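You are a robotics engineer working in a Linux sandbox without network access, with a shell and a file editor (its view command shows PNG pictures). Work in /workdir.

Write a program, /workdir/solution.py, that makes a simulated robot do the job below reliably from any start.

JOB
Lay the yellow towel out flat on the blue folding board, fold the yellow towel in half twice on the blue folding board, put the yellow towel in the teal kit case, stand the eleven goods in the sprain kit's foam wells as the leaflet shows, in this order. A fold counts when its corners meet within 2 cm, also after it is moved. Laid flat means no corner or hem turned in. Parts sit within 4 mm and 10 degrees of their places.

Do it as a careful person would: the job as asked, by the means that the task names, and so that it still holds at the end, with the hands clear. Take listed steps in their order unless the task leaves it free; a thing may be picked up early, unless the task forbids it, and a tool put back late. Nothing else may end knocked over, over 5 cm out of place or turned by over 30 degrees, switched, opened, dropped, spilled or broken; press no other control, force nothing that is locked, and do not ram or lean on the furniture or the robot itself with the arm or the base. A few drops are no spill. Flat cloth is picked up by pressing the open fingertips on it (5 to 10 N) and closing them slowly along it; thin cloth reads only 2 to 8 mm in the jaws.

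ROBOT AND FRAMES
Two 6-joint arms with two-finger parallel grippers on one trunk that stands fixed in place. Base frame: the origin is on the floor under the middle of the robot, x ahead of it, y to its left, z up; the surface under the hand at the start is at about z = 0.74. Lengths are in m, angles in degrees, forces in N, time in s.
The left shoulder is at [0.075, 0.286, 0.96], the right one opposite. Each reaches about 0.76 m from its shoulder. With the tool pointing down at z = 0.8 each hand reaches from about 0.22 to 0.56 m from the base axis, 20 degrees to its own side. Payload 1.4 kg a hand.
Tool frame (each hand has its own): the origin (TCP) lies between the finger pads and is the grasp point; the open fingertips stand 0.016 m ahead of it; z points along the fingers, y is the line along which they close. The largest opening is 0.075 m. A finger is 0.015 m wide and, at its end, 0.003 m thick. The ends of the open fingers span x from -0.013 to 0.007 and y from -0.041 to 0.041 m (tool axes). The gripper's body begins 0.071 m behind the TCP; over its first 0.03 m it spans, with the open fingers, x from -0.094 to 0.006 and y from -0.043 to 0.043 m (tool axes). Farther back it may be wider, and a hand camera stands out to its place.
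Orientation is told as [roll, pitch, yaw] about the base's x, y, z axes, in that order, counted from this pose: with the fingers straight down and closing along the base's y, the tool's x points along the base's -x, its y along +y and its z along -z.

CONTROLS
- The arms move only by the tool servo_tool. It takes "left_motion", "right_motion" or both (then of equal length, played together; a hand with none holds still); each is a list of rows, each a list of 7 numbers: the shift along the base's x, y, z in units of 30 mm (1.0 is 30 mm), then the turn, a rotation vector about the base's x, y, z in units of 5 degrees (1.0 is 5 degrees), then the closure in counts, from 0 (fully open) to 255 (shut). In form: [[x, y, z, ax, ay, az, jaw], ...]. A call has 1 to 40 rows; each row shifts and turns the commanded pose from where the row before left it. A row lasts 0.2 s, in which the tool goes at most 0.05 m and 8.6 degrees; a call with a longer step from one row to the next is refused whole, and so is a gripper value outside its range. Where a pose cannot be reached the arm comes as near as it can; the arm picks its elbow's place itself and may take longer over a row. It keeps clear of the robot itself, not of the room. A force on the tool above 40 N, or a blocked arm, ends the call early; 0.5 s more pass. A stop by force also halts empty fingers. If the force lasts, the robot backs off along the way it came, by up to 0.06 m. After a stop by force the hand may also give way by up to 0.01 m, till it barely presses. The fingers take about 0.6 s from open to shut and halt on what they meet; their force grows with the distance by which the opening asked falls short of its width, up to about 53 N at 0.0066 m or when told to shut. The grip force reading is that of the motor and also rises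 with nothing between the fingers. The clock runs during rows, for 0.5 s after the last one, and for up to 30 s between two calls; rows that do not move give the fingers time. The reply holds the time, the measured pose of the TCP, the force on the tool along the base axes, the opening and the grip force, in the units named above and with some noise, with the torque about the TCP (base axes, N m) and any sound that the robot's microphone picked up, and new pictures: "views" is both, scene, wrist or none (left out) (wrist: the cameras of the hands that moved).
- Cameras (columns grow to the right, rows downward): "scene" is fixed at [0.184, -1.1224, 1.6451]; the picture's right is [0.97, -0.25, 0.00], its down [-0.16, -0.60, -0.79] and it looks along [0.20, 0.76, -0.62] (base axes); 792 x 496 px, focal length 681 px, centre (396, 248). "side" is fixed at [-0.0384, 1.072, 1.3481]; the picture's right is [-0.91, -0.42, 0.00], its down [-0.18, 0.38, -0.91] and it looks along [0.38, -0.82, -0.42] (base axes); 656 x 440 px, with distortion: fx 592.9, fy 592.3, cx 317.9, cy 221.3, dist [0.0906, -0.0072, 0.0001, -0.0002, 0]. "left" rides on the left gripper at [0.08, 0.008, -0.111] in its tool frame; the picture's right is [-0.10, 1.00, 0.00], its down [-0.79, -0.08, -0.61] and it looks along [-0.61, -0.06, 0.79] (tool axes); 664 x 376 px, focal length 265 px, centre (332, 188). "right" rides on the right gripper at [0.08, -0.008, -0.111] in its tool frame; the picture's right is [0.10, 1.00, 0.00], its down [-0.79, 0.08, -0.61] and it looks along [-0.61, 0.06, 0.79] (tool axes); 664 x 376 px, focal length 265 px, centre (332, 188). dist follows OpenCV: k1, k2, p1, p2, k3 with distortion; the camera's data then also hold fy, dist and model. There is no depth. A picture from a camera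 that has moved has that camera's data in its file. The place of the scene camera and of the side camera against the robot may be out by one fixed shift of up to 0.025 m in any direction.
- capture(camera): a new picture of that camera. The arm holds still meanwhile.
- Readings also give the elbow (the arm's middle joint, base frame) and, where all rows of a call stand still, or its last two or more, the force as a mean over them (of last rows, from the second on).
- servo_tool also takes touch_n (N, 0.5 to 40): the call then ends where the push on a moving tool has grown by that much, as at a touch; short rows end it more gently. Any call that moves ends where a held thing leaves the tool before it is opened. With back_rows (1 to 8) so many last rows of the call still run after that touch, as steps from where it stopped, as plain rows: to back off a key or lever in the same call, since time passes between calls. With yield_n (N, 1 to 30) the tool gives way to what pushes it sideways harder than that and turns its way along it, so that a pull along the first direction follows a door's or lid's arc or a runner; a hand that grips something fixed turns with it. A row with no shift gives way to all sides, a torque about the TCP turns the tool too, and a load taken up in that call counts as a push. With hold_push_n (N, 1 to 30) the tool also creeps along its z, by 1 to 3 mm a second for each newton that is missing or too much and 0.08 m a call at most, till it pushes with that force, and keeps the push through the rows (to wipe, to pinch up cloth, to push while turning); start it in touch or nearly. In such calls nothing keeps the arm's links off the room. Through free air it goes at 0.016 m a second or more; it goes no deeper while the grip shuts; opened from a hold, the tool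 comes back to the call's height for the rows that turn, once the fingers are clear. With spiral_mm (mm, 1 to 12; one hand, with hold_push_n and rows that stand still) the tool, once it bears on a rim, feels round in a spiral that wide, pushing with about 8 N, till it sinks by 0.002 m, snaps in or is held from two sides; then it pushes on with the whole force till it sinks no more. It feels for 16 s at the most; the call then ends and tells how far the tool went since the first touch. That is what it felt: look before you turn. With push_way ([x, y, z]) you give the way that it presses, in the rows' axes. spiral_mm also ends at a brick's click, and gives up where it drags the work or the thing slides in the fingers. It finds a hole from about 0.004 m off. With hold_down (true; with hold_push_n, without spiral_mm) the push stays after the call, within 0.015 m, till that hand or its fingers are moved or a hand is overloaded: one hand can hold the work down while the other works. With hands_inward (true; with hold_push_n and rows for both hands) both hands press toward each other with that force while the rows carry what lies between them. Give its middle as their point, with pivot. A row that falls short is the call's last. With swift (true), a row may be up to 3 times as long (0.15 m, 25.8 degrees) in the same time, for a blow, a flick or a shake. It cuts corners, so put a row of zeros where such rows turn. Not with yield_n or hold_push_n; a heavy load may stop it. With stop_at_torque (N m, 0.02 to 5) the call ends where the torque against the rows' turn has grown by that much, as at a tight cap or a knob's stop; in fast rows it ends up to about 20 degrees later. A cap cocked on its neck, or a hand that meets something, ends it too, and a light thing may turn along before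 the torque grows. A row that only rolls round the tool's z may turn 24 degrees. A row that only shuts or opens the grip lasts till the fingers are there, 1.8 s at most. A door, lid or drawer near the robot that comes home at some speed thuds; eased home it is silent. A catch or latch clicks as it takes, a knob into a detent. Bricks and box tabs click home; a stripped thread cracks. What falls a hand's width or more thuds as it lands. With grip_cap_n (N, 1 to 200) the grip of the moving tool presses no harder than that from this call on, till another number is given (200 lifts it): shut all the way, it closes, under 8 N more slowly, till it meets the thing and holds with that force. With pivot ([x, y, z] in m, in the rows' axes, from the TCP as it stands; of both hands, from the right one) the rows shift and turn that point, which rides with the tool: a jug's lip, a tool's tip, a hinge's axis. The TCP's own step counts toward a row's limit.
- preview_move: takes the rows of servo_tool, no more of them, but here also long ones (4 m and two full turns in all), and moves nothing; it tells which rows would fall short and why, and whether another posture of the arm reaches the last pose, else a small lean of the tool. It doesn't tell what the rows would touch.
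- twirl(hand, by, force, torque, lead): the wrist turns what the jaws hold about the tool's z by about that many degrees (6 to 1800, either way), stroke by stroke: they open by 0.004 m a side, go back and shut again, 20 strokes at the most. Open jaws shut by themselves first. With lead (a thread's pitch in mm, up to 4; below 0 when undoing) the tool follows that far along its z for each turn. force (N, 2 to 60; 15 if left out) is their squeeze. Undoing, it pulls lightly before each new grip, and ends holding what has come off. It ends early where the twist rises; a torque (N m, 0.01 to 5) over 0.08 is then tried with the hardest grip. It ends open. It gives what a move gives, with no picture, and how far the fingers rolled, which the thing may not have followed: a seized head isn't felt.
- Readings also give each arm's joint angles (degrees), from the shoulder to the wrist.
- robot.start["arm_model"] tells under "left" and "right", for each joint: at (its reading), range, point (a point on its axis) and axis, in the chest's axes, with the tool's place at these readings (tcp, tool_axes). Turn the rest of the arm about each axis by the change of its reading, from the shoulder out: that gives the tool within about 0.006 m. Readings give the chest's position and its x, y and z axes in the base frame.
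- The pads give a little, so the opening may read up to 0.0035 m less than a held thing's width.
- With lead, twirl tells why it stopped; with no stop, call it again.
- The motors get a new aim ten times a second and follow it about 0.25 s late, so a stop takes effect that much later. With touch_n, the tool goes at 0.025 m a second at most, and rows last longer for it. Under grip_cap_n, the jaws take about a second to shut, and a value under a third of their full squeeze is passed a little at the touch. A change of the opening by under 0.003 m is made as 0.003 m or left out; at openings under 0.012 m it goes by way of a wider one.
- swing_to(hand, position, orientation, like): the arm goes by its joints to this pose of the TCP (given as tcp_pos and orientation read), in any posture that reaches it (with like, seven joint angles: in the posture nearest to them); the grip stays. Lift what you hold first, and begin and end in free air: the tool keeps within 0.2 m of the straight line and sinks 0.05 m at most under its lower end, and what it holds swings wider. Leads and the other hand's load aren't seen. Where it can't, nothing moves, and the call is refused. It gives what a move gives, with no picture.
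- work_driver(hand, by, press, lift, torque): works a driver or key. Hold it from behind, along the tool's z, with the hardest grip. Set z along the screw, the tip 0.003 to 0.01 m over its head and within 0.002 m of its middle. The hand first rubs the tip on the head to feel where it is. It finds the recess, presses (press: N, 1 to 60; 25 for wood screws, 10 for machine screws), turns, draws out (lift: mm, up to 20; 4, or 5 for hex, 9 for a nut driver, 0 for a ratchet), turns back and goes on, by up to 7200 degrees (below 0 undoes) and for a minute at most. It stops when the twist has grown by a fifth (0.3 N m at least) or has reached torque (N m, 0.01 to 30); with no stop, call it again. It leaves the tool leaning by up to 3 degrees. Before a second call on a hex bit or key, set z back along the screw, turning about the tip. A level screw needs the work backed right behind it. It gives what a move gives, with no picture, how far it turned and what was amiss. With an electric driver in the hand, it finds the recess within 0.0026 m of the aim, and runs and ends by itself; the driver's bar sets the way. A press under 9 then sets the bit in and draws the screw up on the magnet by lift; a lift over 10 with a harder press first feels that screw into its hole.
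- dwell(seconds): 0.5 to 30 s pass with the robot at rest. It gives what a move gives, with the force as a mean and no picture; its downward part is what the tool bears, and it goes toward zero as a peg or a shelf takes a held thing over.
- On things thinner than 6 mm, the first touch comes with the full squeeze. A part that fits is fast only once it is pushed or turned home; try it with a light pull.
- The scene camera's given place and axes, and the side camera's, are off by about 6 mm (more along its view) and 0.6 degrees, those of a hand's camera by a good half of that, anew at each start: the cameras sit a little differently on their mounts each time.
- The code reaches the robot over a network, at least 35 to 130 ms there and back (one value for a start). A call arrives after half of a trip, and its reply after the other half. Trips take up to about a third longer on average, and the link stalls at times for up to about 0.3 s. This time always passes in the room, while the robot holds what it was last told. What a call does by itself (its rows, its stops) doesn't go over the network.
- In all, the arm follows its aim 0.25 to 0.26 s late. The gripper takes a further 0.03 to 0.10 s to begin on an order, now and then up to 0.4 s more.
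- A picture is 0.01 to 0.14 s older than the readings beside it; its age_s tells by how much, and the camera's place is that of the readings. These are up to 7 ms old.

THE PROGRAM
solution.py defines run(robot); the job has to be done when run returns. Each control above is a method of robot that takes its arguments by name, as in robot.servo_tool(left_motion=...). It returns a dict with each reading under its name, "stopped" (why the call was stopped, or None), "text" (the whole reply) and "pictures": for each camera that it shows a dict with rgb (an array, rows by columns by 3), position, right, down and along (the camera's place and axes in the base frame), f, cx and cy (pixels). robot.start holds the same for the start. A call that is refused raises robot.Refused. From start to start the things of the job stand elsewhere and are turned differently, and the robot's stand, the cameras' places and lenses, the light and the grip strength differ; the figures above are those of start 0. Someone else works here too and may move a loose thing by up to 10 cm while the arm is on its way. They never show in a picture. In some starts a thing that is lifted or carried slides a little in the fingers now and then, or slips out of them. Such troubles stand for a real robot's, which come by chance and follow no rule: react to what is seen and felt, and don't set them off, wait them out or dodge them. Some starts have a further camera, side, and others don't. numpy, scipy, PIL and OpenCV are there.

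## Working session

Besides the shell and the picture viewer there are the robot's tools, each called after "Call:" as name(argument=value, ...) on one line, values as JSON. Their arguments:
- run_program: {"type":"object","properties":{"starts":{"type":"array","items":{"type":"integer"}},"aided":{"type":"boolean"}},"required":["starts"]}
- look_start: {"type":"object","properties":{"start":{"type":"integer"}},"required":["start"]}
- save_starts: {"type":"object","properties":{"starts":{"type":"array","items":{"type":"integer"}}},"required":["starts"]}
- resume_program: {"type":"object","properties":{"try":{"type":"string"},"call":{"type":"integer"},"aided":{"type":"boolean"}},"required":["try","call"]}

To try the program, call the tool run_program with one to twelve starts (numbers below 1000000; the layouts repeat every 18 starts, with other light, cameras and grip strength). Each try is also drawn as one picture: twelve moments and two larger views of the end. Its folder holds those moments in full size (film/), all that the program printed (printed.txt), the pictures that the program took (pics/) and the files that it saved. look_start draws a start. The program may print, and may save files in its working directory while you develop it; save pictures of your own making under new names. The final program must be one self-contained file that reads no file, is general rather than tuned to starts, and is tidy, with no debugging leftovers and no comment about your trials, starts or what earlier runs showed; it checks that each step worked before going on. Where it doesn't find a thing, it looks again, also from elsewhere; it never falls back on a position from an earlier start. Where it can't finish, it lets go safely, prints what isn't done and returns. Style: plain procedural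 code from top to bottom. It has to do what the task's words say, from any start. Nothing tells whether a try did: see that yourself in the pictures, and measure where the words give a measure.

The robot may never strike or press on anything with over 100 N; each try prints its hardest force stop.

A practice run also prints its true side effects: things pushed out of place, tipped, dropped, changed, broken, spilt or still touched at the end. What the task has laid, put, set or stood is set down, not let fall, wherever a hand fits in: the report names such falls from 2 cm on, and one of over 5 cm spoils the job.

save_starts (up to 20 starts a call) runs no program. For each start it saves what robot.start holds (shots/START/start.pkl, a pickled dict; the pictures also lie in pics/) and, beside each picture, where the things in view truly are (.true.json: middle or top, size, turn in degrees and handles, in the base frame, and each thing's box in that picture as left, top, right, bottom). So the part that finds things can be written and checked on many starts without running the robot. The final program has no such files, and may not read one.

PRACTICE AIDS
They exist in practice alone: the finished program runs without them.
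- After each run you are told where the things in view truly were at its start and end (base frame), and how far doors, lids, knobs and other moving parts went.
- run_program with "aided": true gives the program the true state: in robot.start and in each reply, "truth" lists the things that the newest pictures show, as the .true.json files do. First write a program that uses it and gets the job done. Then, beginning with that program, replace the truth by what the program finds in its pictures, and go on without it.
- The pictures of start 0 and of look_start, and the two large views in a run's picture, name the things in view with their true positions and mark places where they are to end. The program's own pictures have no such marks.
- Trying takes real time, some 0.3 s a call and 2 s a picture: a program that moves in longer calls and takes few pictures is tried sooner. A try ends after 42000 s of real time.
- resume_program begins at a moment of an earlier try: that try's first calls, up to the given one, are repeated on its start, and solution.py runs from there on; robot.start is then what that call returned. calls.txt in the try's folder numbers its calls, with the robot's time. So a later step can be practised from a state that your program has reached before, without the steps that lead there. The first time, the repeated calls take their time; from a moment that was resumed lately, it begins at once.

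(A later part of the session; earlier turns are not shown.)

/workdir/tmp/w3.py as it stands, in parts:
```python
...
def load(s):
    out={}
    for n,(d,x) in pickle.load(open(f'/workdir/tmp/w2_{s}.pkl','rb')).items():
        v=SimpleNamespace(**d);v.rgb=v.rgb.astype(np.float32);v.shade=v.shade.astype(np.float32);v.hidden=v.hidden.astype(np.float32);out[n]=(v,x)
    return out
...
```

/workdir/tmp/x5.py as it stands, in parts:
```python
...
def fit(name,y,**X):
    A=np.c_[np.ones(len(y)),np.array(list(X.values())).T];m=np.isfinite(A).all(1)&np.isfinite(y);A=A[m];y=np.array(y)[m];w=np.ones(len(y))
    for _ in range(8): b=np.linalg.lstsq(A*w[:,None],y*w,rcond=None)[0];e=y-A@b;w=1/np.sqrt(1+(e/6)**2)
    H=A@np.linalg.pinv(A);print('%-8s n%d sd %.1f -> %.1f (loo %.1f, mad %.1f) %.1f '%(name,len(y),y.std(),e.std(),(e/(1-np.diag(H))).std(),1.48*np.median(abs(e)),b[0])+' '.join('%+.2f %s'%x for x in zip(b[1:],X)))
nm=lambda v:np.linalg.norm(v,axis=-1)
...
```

```bash
cd /workdir; ls -d tmp/src_*; for v in $(ls -d tmp/src_* | tail -6); do echo $v; grep -h -A1 'flip(pinch_corners' $v/e_towel.py | tail -1; grep -h 'let_go(grips' $v/e_towel.py;  grep -h '011 \* UP' $v/e_towel.py; done
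cat > tmp/x12.py <<'EOF'
import pickle,numpy as np
out=pickle.load(open('/workdir/tmp/x11.pkl','rb'))
for run in('027','028','040','045'):
    A=[r for r in out if r['run']==run];print(run,'d',np.sort([r['r']['d'][0] for r in A]).round().astype(int))
    print('   tipz',np.mean([r['r']['tip'][2] for r in A]).round(1),np.std([r['r']['tip'][2] for r in A]).round(1),'sp',np.mean([r['r']['sp'] for r in A],0).round(1),np.mean([r['r']['true_sp'] for r in A],0).round(1),'tip',np.mean([r['r']['tip'] for r in A],0).round())
A=[r for r in out if r['run']=='045'];A.sort(key=lambda r:r['r']['d'][0])
for r in A: e=r['r'];print(r['s'],'%2d'%r['m'],int(r['size'][0]),*[k+str(np.round(e[k]).astype(int)) for k in('d','split','aim','goalerr','rel','end','endz','z','tip','true_sp')])
EOF
python3 tmp/x12.py; grep -n "def pose_for_tip" -A22 src/c_move.py; grep -n "def settle" -A22 src/c_move.py
```

```text
tmp/src_026
tmp/src_027
tmp/src_028
tmp/src_029
tmp/src_030
tmp/src_035
tmp/src_040
tmp/src_042
tmp/src_ctx10
tmp/src_ctx5
tmp/src_ctx9
tmp/src_035
         {"right": (-0.0135, 0.0125), "left": (0.001, 0.0115)})
    let_go(grips, (0.035 * layers - 0.005) * direction(way))
    carry_cloth({hand: [shifted(pose, -0.011 * UP)] for hand, pose in poses.items()}, 0.006)
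tmp/src_040
         {"right": (-0.0135, 0.0125), "left": (0.001, 0.0115)})
    let_go(grips, (0.035 * layers - 0.005) * direction(way))
    carry_cloth({hand: [shifted(pose, -0.011 * UP)] for hand, pose in poses.items()}, 0.006)
tmp/src_042
         {"right": (-0.0175, 0.014), "left": (0.0015, 0.013)})
    let_go(grips, (0.035 * layers - 0.005) * direction(way))
    carry_cloth({hand: [shifted(pose, -0.011 * UP)] for hand, pose in poses.items()}, 0.006)
tmp/src_ctx10
    return patch(shape.outline.mean(0) + [0.07, 0], (0.08, 0.16))
    let_go(grips, (0.035 * layers - 0.005) * direction(way))
tmp/src_ctx5
tmp/src_ctx9
    return patch(shape.outline.mean(0) + [0.07, 0], (0.08, 0.16))
    let_go(grips, (0.035 * layers - 0.005) * direction(way))
027 d [-13  -4  -3  -3  -2  -1   0   2   2   2   3   4   5   5   5   6   7   8
   8   9   9  12  16  17  23]
   tipz 761.0 2.0 sp [30.5 12.7] [30.8 16. ] tip [526. 137. 761.]
028 d [-12  -8  -7  -7  -3   0   1   4   5   7   7   7   8   8   8   8  12  19]
   tipz 761.1 2.6 sp [30.4 10.7] [31.  14.1] tip [515. 152. 761.]
040 d [ 3  4  4  4  5  8  8  8  9 10 11 11 13 13 14 15 16 16 16 17 19 20 25 33]
   tipz 761.4 1.9 sp [30.  12.7] [29.8 16.9] tip [513. 136. 761.]
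045 d [-4 -2 -2 -2  1  1  2  4  5  5  5  6  6  6  7  7  8  8  9  9  9 11 11 11
 11 12 12 12 12 12 12 12 13 13 13 14 14 14 14 15 15 16 16 16 16 16 16 16
 17 17 17 17 18 18 19 19 19 19 19 20 20 21 22 23 23 24 24 24 24 26 27 28
 28 28 29 29 30 30]
   tipz 761.3 2.6 sp [30.3 12. ] [31.2 16.2] tip [513. 149. 761.]
227 54 298 d[-4 -4] split[-11  12] aim[-17  17] goalerr[5 3] rel[-3 -2] end[ -1 -10] endz13 z20 tip[480 152 760] true_sp[35 14]
231 42 298 d[-2 -4] split[ 3 16] aim[-15  20] goalerr[9 5] rel[-10   0] end[ -2 -12] endz18 z12 tip[491 172 765] true_sp[33 16]
224 53 298 d[-2 -3] split[-3 15] aim[-17  19] goalerr[14  3] rel[-2  0] end[ 1 -8] endz15 z20 tip[487 116 761] true_sp[31 12]
228 55 298 d[-2 -7] split[-5  8] aim[-18  17] goalerr[10  3] rel[-4 -1] end[  3 -12] endz12 z21 tip[520 121 760] true_sp[31 14]
226 28 278 d[ 1 -1] split[-2 14] aim[-16  14] goalerr[4 4] rel[-6 -1] end[ -1 -11] endz16 z23 tip[545 192 762] true_sp[32 15]
227  6 298 d[ 1 -3] split[ 0 11] aim[-19  14] goalerr[9 4] rel[-8 -2] end[ -1 -10] endz12 z21 tip[485 169 760] true_sp[33 17]
226 22 278 d[2 0] split[ 2 12] aim[-17  18] goalerr[10  0] rel[-5  1] end[ -2 -13] endz19 z20 tip[525 208 763] true_sp[32 14]
225 50 298 d[4 0] split[15 14] aim[-17  14] goalerr[25  5] rel[-1  0] end[-12 -12] endz33 z18 tip[551 171 762] true_sp[31 15]
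227 13 278 d[  5 -12] split[ 3 11] aim[-18  19] goalerr[9 6] rel[-6 -1] end[  1 -14] endz16 z20 tip[484 169 762] true_sp[33 15]
222 14 278 d[ 5 -3] split[-3  9] aim[-17  16] goalerr[ 2 -2] rel[-6 -3] end[ -9 -14] endz11 z20 tip[518 169 762] true_sp[35 22]
223 25 298 d[5 3] split[10 20] aim[-18  12] goalerr[16  6] rel[-5 -1] end[-3 -9] endz19 z21 tip[486 215 760] true_sp[25 28]
228 35 278 d[6 0] split[-3 12] aim[-22  11] goalerr[0 3] rel[-13  -3] end[ 2 -7] endz11 z23 tip[493 114 756] true_sp[28 13]
223 18 278 d[ 6 -7] split[ 0 11] aim[-18  14] goalerr[6 4] rel[-5 -1] end[ -3 -12] endz17 z18 tip[488 190 762] true_sp[33 18]
224  6 298 d[ 6 -3] split[ 2 15] aim[-16  18] goalerr[12  4] rel[2 0] end[-12  -7] endz38 z16 tip[485 118 763] true_sp[32 13]
221 22 278 d[ 7 -6] split[-2 13] aim[-19  16] goalerr[1 4] rel[-7 -2] end[ 1 -9] endz17 z15 tip[497  69 761] true_sp[30 16]
225 43 278 d[ 7 -6] split[3 9] aim[-18  15] goalerr[ 3 -2] rel[-10  -5] end[  1 -18] endz12 z16 tip[537 148 759] true_sp[32 15]
229 32 298 d[ 8 -1] split[ 0 10] aim[-20  13] goalerr[2 0] rel[-6 -2] end[ 1 -4] endz12 z23 tip[533 109 757] true_sp[32  9]
222 23 298 d[ 8 -2] split[ 0 11] aim[-15  16] goalerr[1 2] rel[-3 -1] end[ -1 -13] endz17 z15 tip[584 181 767] true_sp[34 19]
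226 14 298 d[ 9 -5] split[ 6 10] aim[-18  20] goalerr[7 0] rel[-5  1] end[  4 -18] endz16 z16 tip[527 210 765] true_sp[36 17]
222 54 278 d[ 9 -2] split[ 8 11] aim[-17  18] goalerr[9 4] rel[-6 -2] end[ -2 -15] endz13 z21 tip[521 169 761] true_sp[31 19]
226 42 278 d[ 9 -3] split[ 0 10] aim[-21  16] goalerr[ 0 -1] rel[-9 -3] end[  3 -13] endz13 z15 tip[537 178 759] true_sp[31 14]
223 35 278 d[11 -4] split[ 7 10] aim[-20  15] goalerr[8 4] rel[-10   1] end[ 0 -5] endz12 z20 tip[484 195 756] true_sp[28  8]
221 45 278 d[11 -5] split[ 3 16] aim[-16  18] goalerr[8 6] rel[1 0] end[  1 -14] endz19 z21 tip[500  72 764] true_sp[32 18]
230 37 278 d[11 -5] split[ 7 11] aim[-18  16] goalerr[7 2] rel[-5 -1] end[  0 -15] endz12 z19 tip[518 171 762] true_sp[31 16]
222 34 278 d[11 -3] split[11 12] aim[-16  16] goalerr[9 3] rel[-5 -1] end[  0 -15] endz14 z15 tip[530 167 762] true_sp[35 18]
223 50 298 d[12  2] split[ 7 22] aim[-17  18] goalerr[7 6] rel[-3  0] end[ -1 -11] endz22 z22 tip[478 224 765] true_sp[30 34]
221 53 278 d[12 -9] split[4 6] aim[-21  14] goalerr[4 2] rel[-8 -1] end[  0 -14] endz15 z14 tip[486  70 759] true_sp[32 16]
224 33 298 d[12  2] split[13  7] aim[-18  11] goalerr[12  1] rel[-8  0] end[-1 -9] endz17 z19 tip[489 119 757] true_sp[28 15]
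222 42 298 d[12  4] split[ 0 12] aim[-17  14] goalerr[-1 -3] rel[-4 -3] end[  2 -10] endz14 z22 tip[555 154 762] true_sp[34 15]
229 20 278 d[12 -5] split[ 4 12] aim[-18  18] goalerr[4 2] rel[-4 -1] end[  3 -19] endz15 z15 tip[533 102 762] true_sp[37 21]
229 12 278 d[12 -2] split[11 13] aim[-17  17] goalerr[9 4] rel[-5  0] end[  1 -16] endz13 z22 tip[514 127 762] true_sp[33 18]
220 17 278 d[12 -2] split[9 8] aim[-19  11] goalerr[7 2] rel[-7 -1] end[-2 -9] endz10 z19 tip[493 115 756] true_sp[30 13]
226  5 298 d[13  2] split[ 5 14] aim[-16  16] goalerr[7 2] rel[0 0] end[ -1 -15] endz13 z21 tip[533 224 764] true_sp[33 22]
221 36 278 d[13 -4] split[11 12] aim[-19  17] goalerr[6 2] rel[-11  -1] end[  2 -14] endz12 z17 tip[491  72 757] true_sp[29 16]
225 36 278 d[13 -9] split[ 8 16] aim[-20  15] goalerr[ 4 12] rel[-8 -2] end[  2 -18] endz11 z18 tip[555 178 759] true_sp[31 18]
221  6 278 d[14 -6] split[ 6 13] aim[-18  15] goalerr[5 4] rel[-5 -2] end[ -1 -12] endz18 z21 tip[493  70 760] true_sp[31 15]
223 44 278 d[14 -3] split[11 10] aim[-17  17] goalerr[9 3] rel[-4 -1] end[-1 -9] endz14 z12 tip[490 203 761] true_sp[31 12]
230 14 278 d[14 -6] split[ 4 10] aim[-20  18] goalerr[5 1] rel[-7 -1] end[  1 -10] endz11 z23 tip[522 165 759] true_sp[26  9]
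231 21 298 d[14 -4] split[ 8 14] aim[-22  15] goalerr[9 3] rel[-4 -2] end[ 3 -9] endz12 z26 tip[489 166 758] true_sp[31 10]
222  7 298 d[15  5] split[12 15] aim[-15  13] goalerr[6 3] rel[-4 -2] end[ -7 -12] endz24 z15 tip[563 158 765] true_sp[29 18]
220 49 278 d[ 15 -10] split[14  6] aim[-21  14] goalerr[4 2] rel[-14  -3] end[  2 -12] endz12 z16 tip[482 110 758] true_sp[30 12]
224 46 298 d[16 -1] split[ 7 13] aim[-19  16] goalerr[7 2] rel[-2 -1] end[  1 -15] endz15 z20 tip[487 124 760] true_sp[34 19]
224 39 278 d[16  0] split[ 3 16] aim[-18  16] goalerr[4 5] rel[-1  0] end[ -3 -13] endz17 z19 tip[488 113 761] true_sp[31 21]
226 34 298 d[16 -2] split[-1  8] aim[-17  15] goalerr[-7 -5] rel[-6 -5] end[  2 -10] endz12 z18 tip[553 196 761] true_sp[28 14]
228 18 298 d[16 -3] split[ 2 15] aim[-19  17] goalerr[6 5] rel[0 0] end[  4 -15] endz16 z23 tip[520 120 761] true_sp[31 18]
220  8 298 d[16 -1] split[10 22] aim[-16  16] goalerr[5 8] rel[-2 -1] end[-15  -6] endz41 z8 tip[526 124 763] true_sp[32 24]
229 53 278 d[16 -5] split[12 15] aim[-16  16] goalerr[12  6] rel[2 0] end[ -2 -14] endz20 z13 tip[536 119 766] true_sp[34 15]
229 43 298 d[16  0] split[ 4 14] aim[-19  17] goalerr[2 3] rel[-3 -1] end[  1 -16] endz16 z19 tip[547 116 763] true_sp[32 21]
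231 46 278 d[17 -1] split[ 6 15] aim[-20  14] goalerr[2 5] rel[-5 -1] end[ -1 -10] endz13 z19 tip[489 153 759] true_sp[33 14]
220 24 278 d[17 -3] split[ 7 12] aim[-18  17] goalerr[6 2] rel[0 0] end[  1 -14] endz16 z17 tip[499 120 762] true_sp[31 19]
227 48 278 d[17 -5] split[18 12] aim[-20  17] goalerr[11  2] rel[-9 -1] end[  2 -12] endz13 z14 tip[489 171 759] true_sp[31 13]
230 43 298 d[17 -6] split[ 4 12] aim[-20  15] goalerr[0 6] rel[-6 -1] end[ -8 -13] endz20 z13 tip[563 190 759] true_sp[29 11]
225 26 298 d[18 -6] split[14 16] aim[-15  18] goalerr[11  6] rel[2 0] end[-13  -9] endz39 z11 tip[543 166 767] true_sp[29 10]
225 32 298 d[18 -2] split[ 4 10] aim[-15  18] goalerr[ 1 -2] rel[1 0] end[  0 -13] endz17 z21 tip[539 169 766] true_sp[32 18]
226 49 278 d[19  4] split[ 9 17] aim[-19  17] goalerr[2 2] rel[-5  1] end[ -1 -12] endz13 z10 tip[545 189 760] true_sp[32 19]
225 56 298 d[19 -2] split[ 7 16] aim[-15  15] goalerr[-2  5] rel[-5  1] end[-2 -9] endz21 z15 tip[536 155 765] true_sp[27  6]
229 26 298 d[19  1] split[18 19] aim[-17  16] goalerr[9 4] rel[-6 -1] end[ -1 -14] endz15 z15 tip[539 126 762] true_sp[33 20]
231 28 298 d[ 19 -11] split[ 7 13] aim[-18  16] goalerr[ 0 10] rel[-7 -3] end[  0 -11] endz12 z20 tip[479 177 761] true_sp[28 13]
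230 29 298 d[19 -3] split[ 8 16] aim[-16  19] goalerr[5 5] rel[1 0] end[ -4 -13] endz18 z18 tip[523 175 767] true_sp[33 16]
231 34 278 d[20  2] split[12 18] aim[-17  17] goalerr[7 4] rel[-1 -1] end[ -2 -11] endz16 z12 tip[478 168 762] true_sp[32 21]
231  9 278 d[20  2] split[13 16] aim[-18  12] goalerr[5 5] rel[-7 -1] end[ 0 -1] endz15 z19 tip[482 160 758] true_sp[29  8]
220 35 298 d[21  7] split[12 21] aim[-20  14] goalerr[3 3] rel[-6 -1] end[-2 -8] endz12 z19 tip[518  87 758] true_sp[30 11]
230 49 278 d[22 -4] split[13 15] aim[-17  17] goalerr[4 5] rel[-2  0] end[ -4 -14] endz15 z15 tip[536 163 761] true_sp[34 17]
224 18 298 d[23  2] split[10 16] aim[-17  17] goalerr[5 3] rel[1 0] end[-11 -12] endz43 z9 tip[488 123 764] true_sp[30 22]
231 52 298 d[23 -6] split[14 14] aim[-18  20] goalerr[3 4] rel[-7 -1] end[  3 -17] endz15 z17 tip[470 170 763] true_sp[32 15]
227 34 278 d[24 -5] split[11 10] aim[-19  17] goalerr[6 3] rel[-1  0] end[  0 -13] endz14 z11 tip[477 164 761] true_sp[30 16]
230 55 278 d[24 -4] split[15 17] aim[-17  18] goalerr[3 5] rel[-3  0] end[ -4 -15] endz19 z9 tip[542 167 765] true_sp[32 18]
228 48 278 d[24 -6] split[ 9 12] aim[-20  18] goalerr[7 3] rel[2 0] end[ -1 -20] endz13 z14 tip[495 124 759] true_sp[30 21]
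221 16 298 d[24 -3] split[ 7 14] aim[-20  17] goalerr[1 5] rel[0 0] end[  1 -15] endz22 z17 tip[509  70 763] true_sp[28 15]
225 12 298 d[26 -1] split[17 19] aim[-19  15] goalerr[5 6] rel[-5 -1] end[  0 -11] endz15 z13 tip[540 165 761] true_sp[32 17]
223 14 278 d[27 -3] split[26 15] aim[-16  14] goalerr[10  5] rel[-6 -1] end[-2  1] endz15 z14 tip[485 176 759] true_sp[29  4]
228  8 298 d[28  1] split[11 16] aim[-21  21] goalerr[5 0] rel[0 0] end[  1 -14] endz15 z16 tip[504 129 762] true_sp[31 21]
222 29 298 d[28  1] split[19 15] aim[-19  15] goalerr[6 4] rel[-3 -2] end[ -2 -13] endz11 z16 tip[544 164 761] true_sp[32 22]
220 55 298 d[28 -2] split[20 14] aim[-19  13] goalerr[8 4] rel[-2 -1] end[ -1 -11] endz14 z15 tip[506 117 761] true_sp[31 18]
225  6 298 d[29 -3] split[18 15] aim[-17  15] goalerr[8 3] rel[ 2 -1] end[-10  -2] endz34 z9 tip[535 161 761] true_sp[29 10]
224 22 298 d[29  2] split[18 20] aim[-16  17] goalerr[6 6] rel[0 0] end[-9 -3] endz42 z4 tip[478 125 765] true_sp[31 21]
228 41 298 d[30 -2] split[12 18] aim[-20  16] goalerr[1 8] rel[-1  0] end[  3 -16] endz15 z11 tip[526 126 761] true_sp[31 20]
228 27 278 d[30 -6] split[13 14] aim[-20  15] goalerr[3 5] rel[ 0 -2] end[ -1 -19] endz15 z19 tip[496 123 763] true_sp[32 20]
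240:def pose_for_tip(hand, tip, heading, roll=0.0, tilt=10 * DEG):
241-    """The easiest pose with the fingertips at a point, closing about across a heading, and its cost."""
242-    turns, leans, tilts = combinations(np.arange(-90, 91, 10) * DEG, np.array([-25, 0, 25]) * DEG,
243-                                       np.arange(-45, 88, 3) * DEG)
244-    axes = leaning(heading + turns, bearing(hand, tip) + leans, tilts, roll)
245-    return easiest(hand, tip, axes, turns ** 2 + 0.3 * leans ** 2 + 0.7 * (tilts - tilt) ** 2, 0.03)
246-
247-
248-def tip_of(hand):
249-    tcp, axes = tool_pose(hand)
250-    return tcp + axes @ FINGERTIPS
251-
252-
253-def heading_now(hand):
254-    return heading_of(tool_pose(hand)[1][:, 1]) - np.pi / 2
255-
256-
257-def roll_now(hand):
258-    return np.arcsin(tool_pose(hand)[1][2, 1])
259-
260-
261-def sight_error(camera, points):
262-    """About how far off points on the table come out when seen from a camera's place."""
142:def settle(poses, within):
143-    """Aim again for as long as the hands stand too far beside their poses."""
144-    for _ in range(3):
145-        off = {hand: [pose] for hand, pose in poses.items() if norm((pose[0] - tool_pose(hand)[0])[:2]) > within}
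146-        if not off or not glide(off, 0.01):
147-            break
148-
149-
150-def swing(poses, widths=None):
151-    """Move one hand or both through free air, each joint evenly."""
152-    length = max(way_between(hand, tool_pose(hand), pose) for hand, pose in poses.items())
153-    shares = shares_of(length, 0.04, True)[:, None]
154-    return follow({hand: S.q[hand] + (joints_for(hand, pose) - S.q[hand]) * shares
155-                   for hand, pose in poses.items()}, widths)
156-
157-
158-def work_jaws(widths, **options):
159-    """Change the openings row by row while the hands stay where they are."""
160-    return follow({hand: [S.q[hand]] * len(widths[hand]) for hand in widths}, widths, **options)
161-
162-
163-def bear_down(hands, force):
164-    """Aim the motors so that the hands press straight down on what they touch, without sliding."""
```

```bash
cd /workdir; diff tmp/src_028/e_towel.py tmp/src_040/e_towel.py | head -40; cat > tmp/x13.py <<'EOF'
exec(open('/workdir/tmp/x5.py').read().split("if __name__")[0])
R=[r for r in pickle.load(open('/workdir/tmp/x10.pkl','rb')) if 'l' in r and 'r' in r and r['shape_ok'] and max(nm(r[k]['top']) for k in'lr')<24 and max(r['true'].values())<33 and r['r']['T'][0,0]>r['r']['T'][1,0]]
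g=lambda f:np.array([f(r) for r in R],float);print(len(R))
soft=lambda t:1/(1+np.exp(-(t-20)/.7))
V={}
for k in'rl':
    T=g(lambda r:r[k]['T']);top=g(lambda r:r[k]['top']);low=g(lambda r:r[k]['low']);D=T[:,1]-T[:,0];dep=g(lambda r:r['depth'][k=='l']-r['size'][0]/2);ln=g(lambda r:r['len']-r['size'][1]);V[k]=(top,low,dep,ln,nm(D))
    print(k,'top err',(top-T[:,1]).mean(0),(top-T[:,1]).std(0),'low err',(low-T[:,0]).mean(0),(low-T[:,0]).std(0))
    for a in(0,1):
        fit(k+'xy'[a],D[:,a],top=top[:,a]);fit(k+'xy'[a],D[:,a],diff=(top-low)[:,a]);fit(k+'xy'[a],D[:,a],top=top[:,a],low=low[:,a]);fit(k+'xy'[a],D[:,a],top=top[:,a],low=low[:,a],dep=dep,ln=ln,other=(top-low)[:,1-a])
true=np.maximum(V['r'][4],V['l'][4]);later=g(lambda r:max(r['X'].get(q,{}).get('true',np.nan) for q in('L4','bay')))
def rule(allow,extra=(0,0)): return np.max([np.max([nm(V[k][0]),nm(V[k][1]),nm(V[k][1]-V[k][0])-allow],0) for k in'rl'],0)
tr,lr=V['r'][:2];tl,ll=V['l'][:2]
E=dict(now=rule(4),noallow=rule(0),allow2=rule(2),diff=np.maximum(nm(tr-lr),nm(tl-ll)))
for name,est in E.items():
    print('%-8s'%name,*['| thr %g acc %.2f fail %.3f later %.1f'%(t,(est<t).mean(),soft(true[est<t]).mean(),np.nanmean(later[est<t])) for t in(16,17,18,19,20,21)])
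EOF
python3 tmp/x13.py
```

```text
8c8,12
< PICKS = {"heap": ((0, 0), 0.028, 0.037, 0), "bundle": ((0, -0.4), 0.012, 0.037, 1), "folded": ((0.3, 0.3), 0.04, 0.03, 0)}
---
> PICKS = {
>     "heap": ((0, 0), 0.028, 0.037, 0),
>     "bundle": ((0, -0.4), 0.012, 0.037, 1),
>     "folded": ((0.3, 0.3), 0.04, 0.03, 0),
> }
363c367
<          {"right": (-0.0125, 0.0125), "left": (-0.001, 0.0115)})
---
>          {"right": (-0.0135, 0.0125), "left": (0.001, 0.0115)})
393c397
<     flip({"left": grip}, {"left": goal}, 2, {"left": (-0.007, -0.002)})
---
>     flip({"left": grip}, {"left": goal}, 2, {"left": (-0.0075, -0.0035)})
418c422
<     layers, corners, gap = ((2, (2, 1), 0.019), (4, [2], 0.018), (4, [2], 0.0165))[stage - 1]
---
>     layers, corners, gap = ((2, (2, 1), 0.019), (4, [2], 0.018), (4, [2], 0.016))[stage - 1]
98
r top err [0.44 3.17] [2.03 2.65] low err [-0.53  2.61] [2.75 5.08]
rx       n98 sd 3.3 -> 2.4 (loo 2.5, mad 2.4) -7.2 +0.62 top
rx       n98 sd 3.3 -> 2.8 (loo 2.8, mad 3.1) -7.5 +0.45 diff
rx       n98 sd 3.3 -> 2.4 (loo 2.5, mad 2.4) -6.9 +0.64 top -0.06 low
rx       n98 sd 3.3 -> 2.2 (loo 2.4, mad 1.8) -6.6 +0.58 top +0.03 low -0.06 dep -0.03 ln -0.15 other
ry       n98 sd 6.8 -> 6.5 (loo 6.7, mad 7.3) 5.9 +1.04 top
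ry       n98 sd 6.8 -> 5.1 (loo 5.2, mad 5.1) 1.7 +0.66 diff
ry       n98 sd 6.8 -> 5.2 (loo 6.0, mad 4.3) 1.6 -0.19 top -0.74 low
ry       n98 sd 6.8 -> 4.3 (loo 5.0, mad 3.9) 3.5 -0.24 top -0.49 low +1.06 dep +0.07 ln -0.22 other
l top err [0.76 0.56] [3.46 1.93] low err [-1.37  0.08] [5.33 2.27]
lx       n98 sd 5.0 -> 4.6 (loo 4.7, mad 3.7) -1.6 +0.70 top
lx       n98 sd 5.0 -> 4.3 (loo 4.4, mad 4.1) -2.6 +0.42 diff
lx       n98 sd 5.0 -> 4.2 (loo 4.4, mad 4.0) -2.0 +0.69 top -0.32 low
lx       n98 sd 5.0 -> 3.7 (loo 4.0, mad 3.8) 2.7 +0.58 top -0.24 low +0.57 dep -0.44 ln -0.04 other
ly       n98 sd 3.1 -> 3.1 (loo 3.3, mad 2.9) 8.4 +0.15 top
ly       n98 sd 3.1 -> 2.6 (loo 2.7, mad 1.9) 2.8 +0.62 diff
ly       n98 sd 3.1 -> 2.6 (loo 3.0, mad 2.0) 2.7 +0.51 top -0.62 low
ly       n98 sd 3.1 -> 2.6 (loo 3.3, mad 1.8) 2.5 +0.58 top -0.52 low -0.15 dep +0.12 ln -0.03 other
now      | thr 16 acc 0.72 fail 0.087 later 20.0 | thr 17 acc 0.78 fail 0.124 later 19.9 | thr 18 acc 0.82 fail 0.140 later 19.9 | thr 19 acc 0.88 fail 0.175 later 19.8 | thr 20 acc 0.93 fail 0.201 later 19.7 | thr 21 acc 0.97 fail 0.208 later 19.7
noallow  | thr 16 acc 0.50 fail 0.060 later 20.8 | thr 17 acc 0.58 fail 0.071 later 20.5 | thr 18 acc 0.66 fail 0.080 later 20.2 | thr 19 acc 0.69 fail 0.089 later 20.1 | thr 20 acc 0.78 fail 0.116 later 20.0 | thr 21 acc 0.85 fail 0.168 later 19.8
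allow2   | thr 16 acc 0.64 fail 0.071 later 20.2 | thr 17 acc 0.67 fail 0.081 later 20.0 | thr 18 acc 0.74 fail 0.094 later 20.0 | thr 19 acc 0.82 fail 0.138 later 19.9 | thr 20 acc 0.87 fail 0.178 later 19.8 | thr 21 acc 0.91 fail 0.203 later 19.7
diff     | thr 16 acc 0.50 fail 0.060 later 20.8 | thr 17 acc 0.58 fail 0.071 later 20.5 | thr 18 acc 0.66 fail 0.080 later 20.2 | thr 19 acc 0.70 fail 0.102 later 20.0 | thr 20 acc 0.78 fail 0.116 later 20.0 | thr 21 acc 0.85 fail 0.168 later 19.8
```

```bash
cd /workdir; cat >> tmp/x13.py <<'EOF'
print()
for k,a in(('r',1),('l',0)):
    T=g(lambda r:r[k]['T']);D=T[:,1]-T[:,0];top,low,dep,ln,_=V[k];other=V['l' if k=='r' else 'r'][2]
    print(k,'dep',dep.mean(),dep.std());fit(k,D[:,a],dep=dep);fit(k,D[:,a],dep=dep,top=top[:,a]);fit(k,D[:,a],dep=dep,top=top[:,a],low=low[:,a]);fit(k,D[:,a],dep=dep,top=top[:,a],other=other);fit(k,D[:,a],dep=dep,top=top[:,a],other=other,low=low[:,a])
    fit(k+'gap',nm(D),dep=dep);fit(k+'gap',nm(D),dep=dep,top=nm(top));fit(k+'gap',nm(D),dep=dep,top=nm(top),diff=nm(top-low));fit(k+'gap',nm(D),top=nm(top),diff=nm(top-low))
dr,dl=V['r'][2],V['l'][2];tr,tl=np.minimum(tr,0),np.minimum(tl,0);z=0*dr
for a,b in((4,1.5),(6,1.5),(8,1.5),(6,1),(8,1),(6,2)):
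  est=np.maximum(nm(tr-np.c_[z,np.minimum(-a-b*dr,0)]),nm(tl-np.c_[np.minimum(-a+6-b*dl,0),z-9]))
  print(a,b,*['| thr %g acc %.2f fail %.3f'%(t,(est<t).mean(),soft(true[est<t]).mean()) for t in(15,16,17,18,19,20)])
for a,b in((4,1.5),(6,1.5)):
  est=np.maximum(nm(tr-np.c_[z,np.minimum((-a-b*dr+lr[:,1])/2,0)]),nm(tl-np.c_[np.minimum((-a+6-b*dl+ll[:,0])/2,0),z-9]))
  print('mix',a,b,*['| thr %g acc %.2f fail %.3f'%(t,(est<t).mean(),soft(true[est<t]).mean()) for t in(15,16,17,18,19,20)])
EOF
python3 tmp/x13.py | sed -n '/^$/,$p'
```

```text
r dep -2.408218222577743 2.7378444212813053
r        n98 sd 6.8 -> 5.0 (loo 5.1, mad 5.0) 11.8 +1.74 dep
r        n98 sd 6.8 -> 5.0 (loo 5.1, mad 4.9) 11.3 +1.69 dep +0.61 top
r        n98 sd 6.8 -> 4.5 (loo 5.1, mad 3.8) 6.4 +1.08 dep -0.11 top -0.49 low
r        n98 sd 6.8 -> 5.0 (loo 5.1, mad 4.9) 11.4 +1.68 dep +0.61 top +0.03 other
r        n98 sd 6.8 -> 4.5 (loo 5.2, mad 3.7) 6.5 +1.08 dep -0.09 top +0.02 other -0.49 low
rgap     n98 sd 4.8 -> 4.2 (loo 4.3, mad 4.4) 18.0 +0.97 dep
rgap     n98 sd 4.8 -> 3.6 (loo 3.7, mad 3.1) 11.0 +0.90 dep +0.72 top
rgap     n98 sd 4.8 -> 3.2 (loo 3.3, mad 2.9) 7.2 +0.68 dep +0.27 top +0.50 diff
rgap     n98 sd 4.8 -> 3.5 (loo 3.7, mad 3.7) 4.4 +0.11 top +0.66 diff
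l dep -4.383054686815907 2.369829802588894
l        n98 sd 5.0 -> 4.6 (loo 4.7, mad 3.9) 0.9 +0.85 dep
l        n98 sd 5.0 -> 4.3 (loo 4.4, mad 3.4) 1.2 +0.71 dep +0.57 top
l        n98 sd 5.0 -> 4.1 (loo 4.3, mad 3.5) 0.4 +0.54 dep +0.58 top -0.19 low
l        n98 sd 5.0 -> 4.2 (loo 4.4, mad 3.3) 1.6 +0.64 dep +0.57 top +0.24 other
l        n98 sd 5.0 -> 4.0 (loo 4.2, mad 4.0) 0.7 +0.43 dep +0.59 top +0.31 other -0.22 low
lgap     n98 sd 3.3 -> 3.2 (loo 3.2, mad 2.4) 7.9 -0.42 dep
lgap     n98 sd 3.3 -> 3.1 (loo 3.2, mad 2.8) 7.6 -0.37 dep +0.22 top
lgap     n98 sd 3.3 -> 2.6 (loo 2.8, mad 2.1) 2.4 -0.30 dep +0.17 top +0.55 diff
lgap     n98 sd 3.3 -> 2.7 (loo 2.8, mad 2.2) 3.4 +0.24 top +0.56 diff
4 1.5 | thr 15 acc 0.92 fail 0.198 | thr 16 acc 0.93 fail 0.206 | thr 17 acc 0.94 fail 0.213 | thr 18 acc 0.96 fail 0.208 | thr 19 acc 1.00 fail 0.232 | thr 20 acc 1.00 fail 0.232
6 1.5 | thr 15 acc 0.91 fail 0.189 | thr 16 acc 0.92 fail 0.198 | thr 17 acc 0.93 fail 0.206 | thr 18 acc 0.95 fail 0.211 | thr 19 acc 0.99 fail 0.232 | thr 20 acc 1.00 fail 0.232
8 1.5 | thr 15 acc 0.91 fail 0.189 | thr 16 acc 0.91 fail 0.189 | thr 17 acc 0.92 fail 0.197 | thr 18 acc 0.95 fail 0.211 | thr 19 acc 0.97 fail 0.217 | thr 20 acc 0.99 fail 0.232
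6 1 | thr 15 acc 0.92 fail 0.198 | thr 16 acc 0.92 fail 0.198 | thr 17 acc 0.93 fail 0.206 | thr 18 acc 0.95 fail 0.211 | thr 19 acc 0.97 fail 0.217 | thr 20 acc 1.00 fail 0.232
8 1 | thr 15 acc 0.92 fail 0.198 | thr 16 acc 0.92 fail 0.198 | thr 17 acc 0.93 fail 0.206 | thr 18 acc 0.95 fail 0.211 | thr 19 acc 0.96 fail 0.208 | thr 20 acc 0.99 fail 0.232
6 2 | thr 15 acc 0.91 fail 0.189 | thr 16 acc 0.92 fail 0.197 | thr 17 acc 0.93 fail 0.204 | thr 18 acc 0.95 fail 0.200 | thr 19 acc 0.99 fail 0.232 | thr 20 acc 1.00 fail 0.232
mix 4 1.5 | thr 15 acc 0.87 fail 0.162 | thr 16 acc 0.91 fail 0.189 | thr 17 acc 0.93 fail 0.206 | thr 18 acc 0.96 fail 0.208 | thr 19 acc 0.98 fail 0.224 | thr 20 acc 1.00 fail 0.232
mix 6 1.5 | thr 15 acc 0.84 fail 0.138 | thr 16 acc 0.88 fail 0.169 | thr 17 acc 0.92 fail 0.197 | thr 18 acc 0.96 fail 0.208 | thr 19 acc 0.97 fail 0.216 | thr 20 acc 0.99 fail 0.232
```

```bash
cd /workdir; cat >> tmp/x13.py <<'EOF'
print('----')
def roc(name,est):
    o=np.argsort(est);print('%-10s'%name,*['| %d%% thr %.1f fail %.3f'%(p*100,est[o[n-1]],soft(true[o[:n]]).mean()) for p in(.6,.7,.75,.8,.85,.9) for n in[int(p*len(o))]])
roc('now',E['now'])
left=nm(np.c_[np.minimum(1+.7*dl+.6*tl[:,0],tl[:,0]),z+9])
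roc('size',np.maximum(nm(np.c_[-5+.8*tr[:,0],12+1.7*dr]),left))
roc('mix',np.maximum(nm(np.c_[-5+.8*tr[:,0],6.4+1.08*dr-.5*lr[:,1]]),left))
roc('mix2',np.maximum(nm(tr-np.c_[z+3,-6.4-1.08*dr+.5*lr[:,1]]),nm(tl-np.c_[z,z-9])))
roc('size2',np.maximum(nm(tr-np.c_[z+3,np.minimum(-12-1.7*dr,0)]),nm(tl-np.c_[z,z-9])))
roc('size3',np.maximum(nm(tr-np.c_[z+3,np.minimum(-12-1.7*dr,0)]),nm(tl-np.c_[np.minimum(-5-1.7*dl,0),z-9])))
roc('size4',np.maximum(nm(tr-np.c_[z,np.minimum(-12-1.7*dr,0)]),nm(tl-np.c_[np.minimum(-5-1.7*dl,0),z-9])))
print(np.sort(dl).round(0)[-8:],np.sort(dr).round(0)[-12:])
EOF
python3 tmp/x13.py | sed -n '/^----/,$p'
```

```text
----
now        | 60% thr 13.8 fail 0.077 | 70% thr 15.3 fail 0.079 | 75% thr 16.1 fail 0.098 | 80% thr 17.3 fail 0.130 | 85% thr 18.1 fail 0.158 | 90% thr 19.1 fail 0.194
size       | 60% thr 16.2 fail 0.090 | 70% thr 17.0 fail 0.101 | 75% thr 17.4 fail 0.112 | 80% thr 18.2 fail 0.127 | 85% thr 19.2 fail 0.151 | 90% thr 19.9 fail 0.175
mix        | 60% thr 16.3 fail 0.041 | 70% thr 17.1 fail 0.055 | 75% thr 18.1 fail 0.069 | 80% thr 18.4 fail 0.098 | 85% thr 19.3 fail 0.139 | 90% thr 20.2 fail 0.163
mix2       | 60% thr 16.3 fail 0.041 | 70% thr 17.3 fail 0.055 | 75% thr 18.0 fail 0.082 | 80% thr 18.8 fail 0.103 | 85% thr 19.5 fail 0.140 | 90% thr 20.6 fail 0.187
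size2      | 60% thr 16.1 fail 0.091 | 70% thr 17.0 fail 0.103 | 75% thr 17.7 fail 0.122 | 80% thr 18.0 fail 0.127 | 85% thr 19.2 fail 0.152 | 90% thr 20.2 fail 0.178
size3      | 60% thr 16.1 fail 0.091 | 70% thr 17.0 fail 0.103 | 75% thr 17.7 fail 0.122 | 80% thr 18.0 fail 0.127 | 85% thr 19.2 fail 0.152 | 90% thr 20.2 fail 0.178
size4      | 60% thr 13.9 fail 0.107 | 70% thr 14.6 fail 0.103 | 75% thr 15.3 fail 0.108 | 80% thr 16.4 fail 0.127 | 85% thr 17.2 fail 0.139 | 90% thr 18.3 fail 0.168
[-1. -1. -1. -1. -0. -0.  0.  0.] [1. 2. 2. 2. 2. 2. 2. 3. 3. 3. 4. 6.]
```

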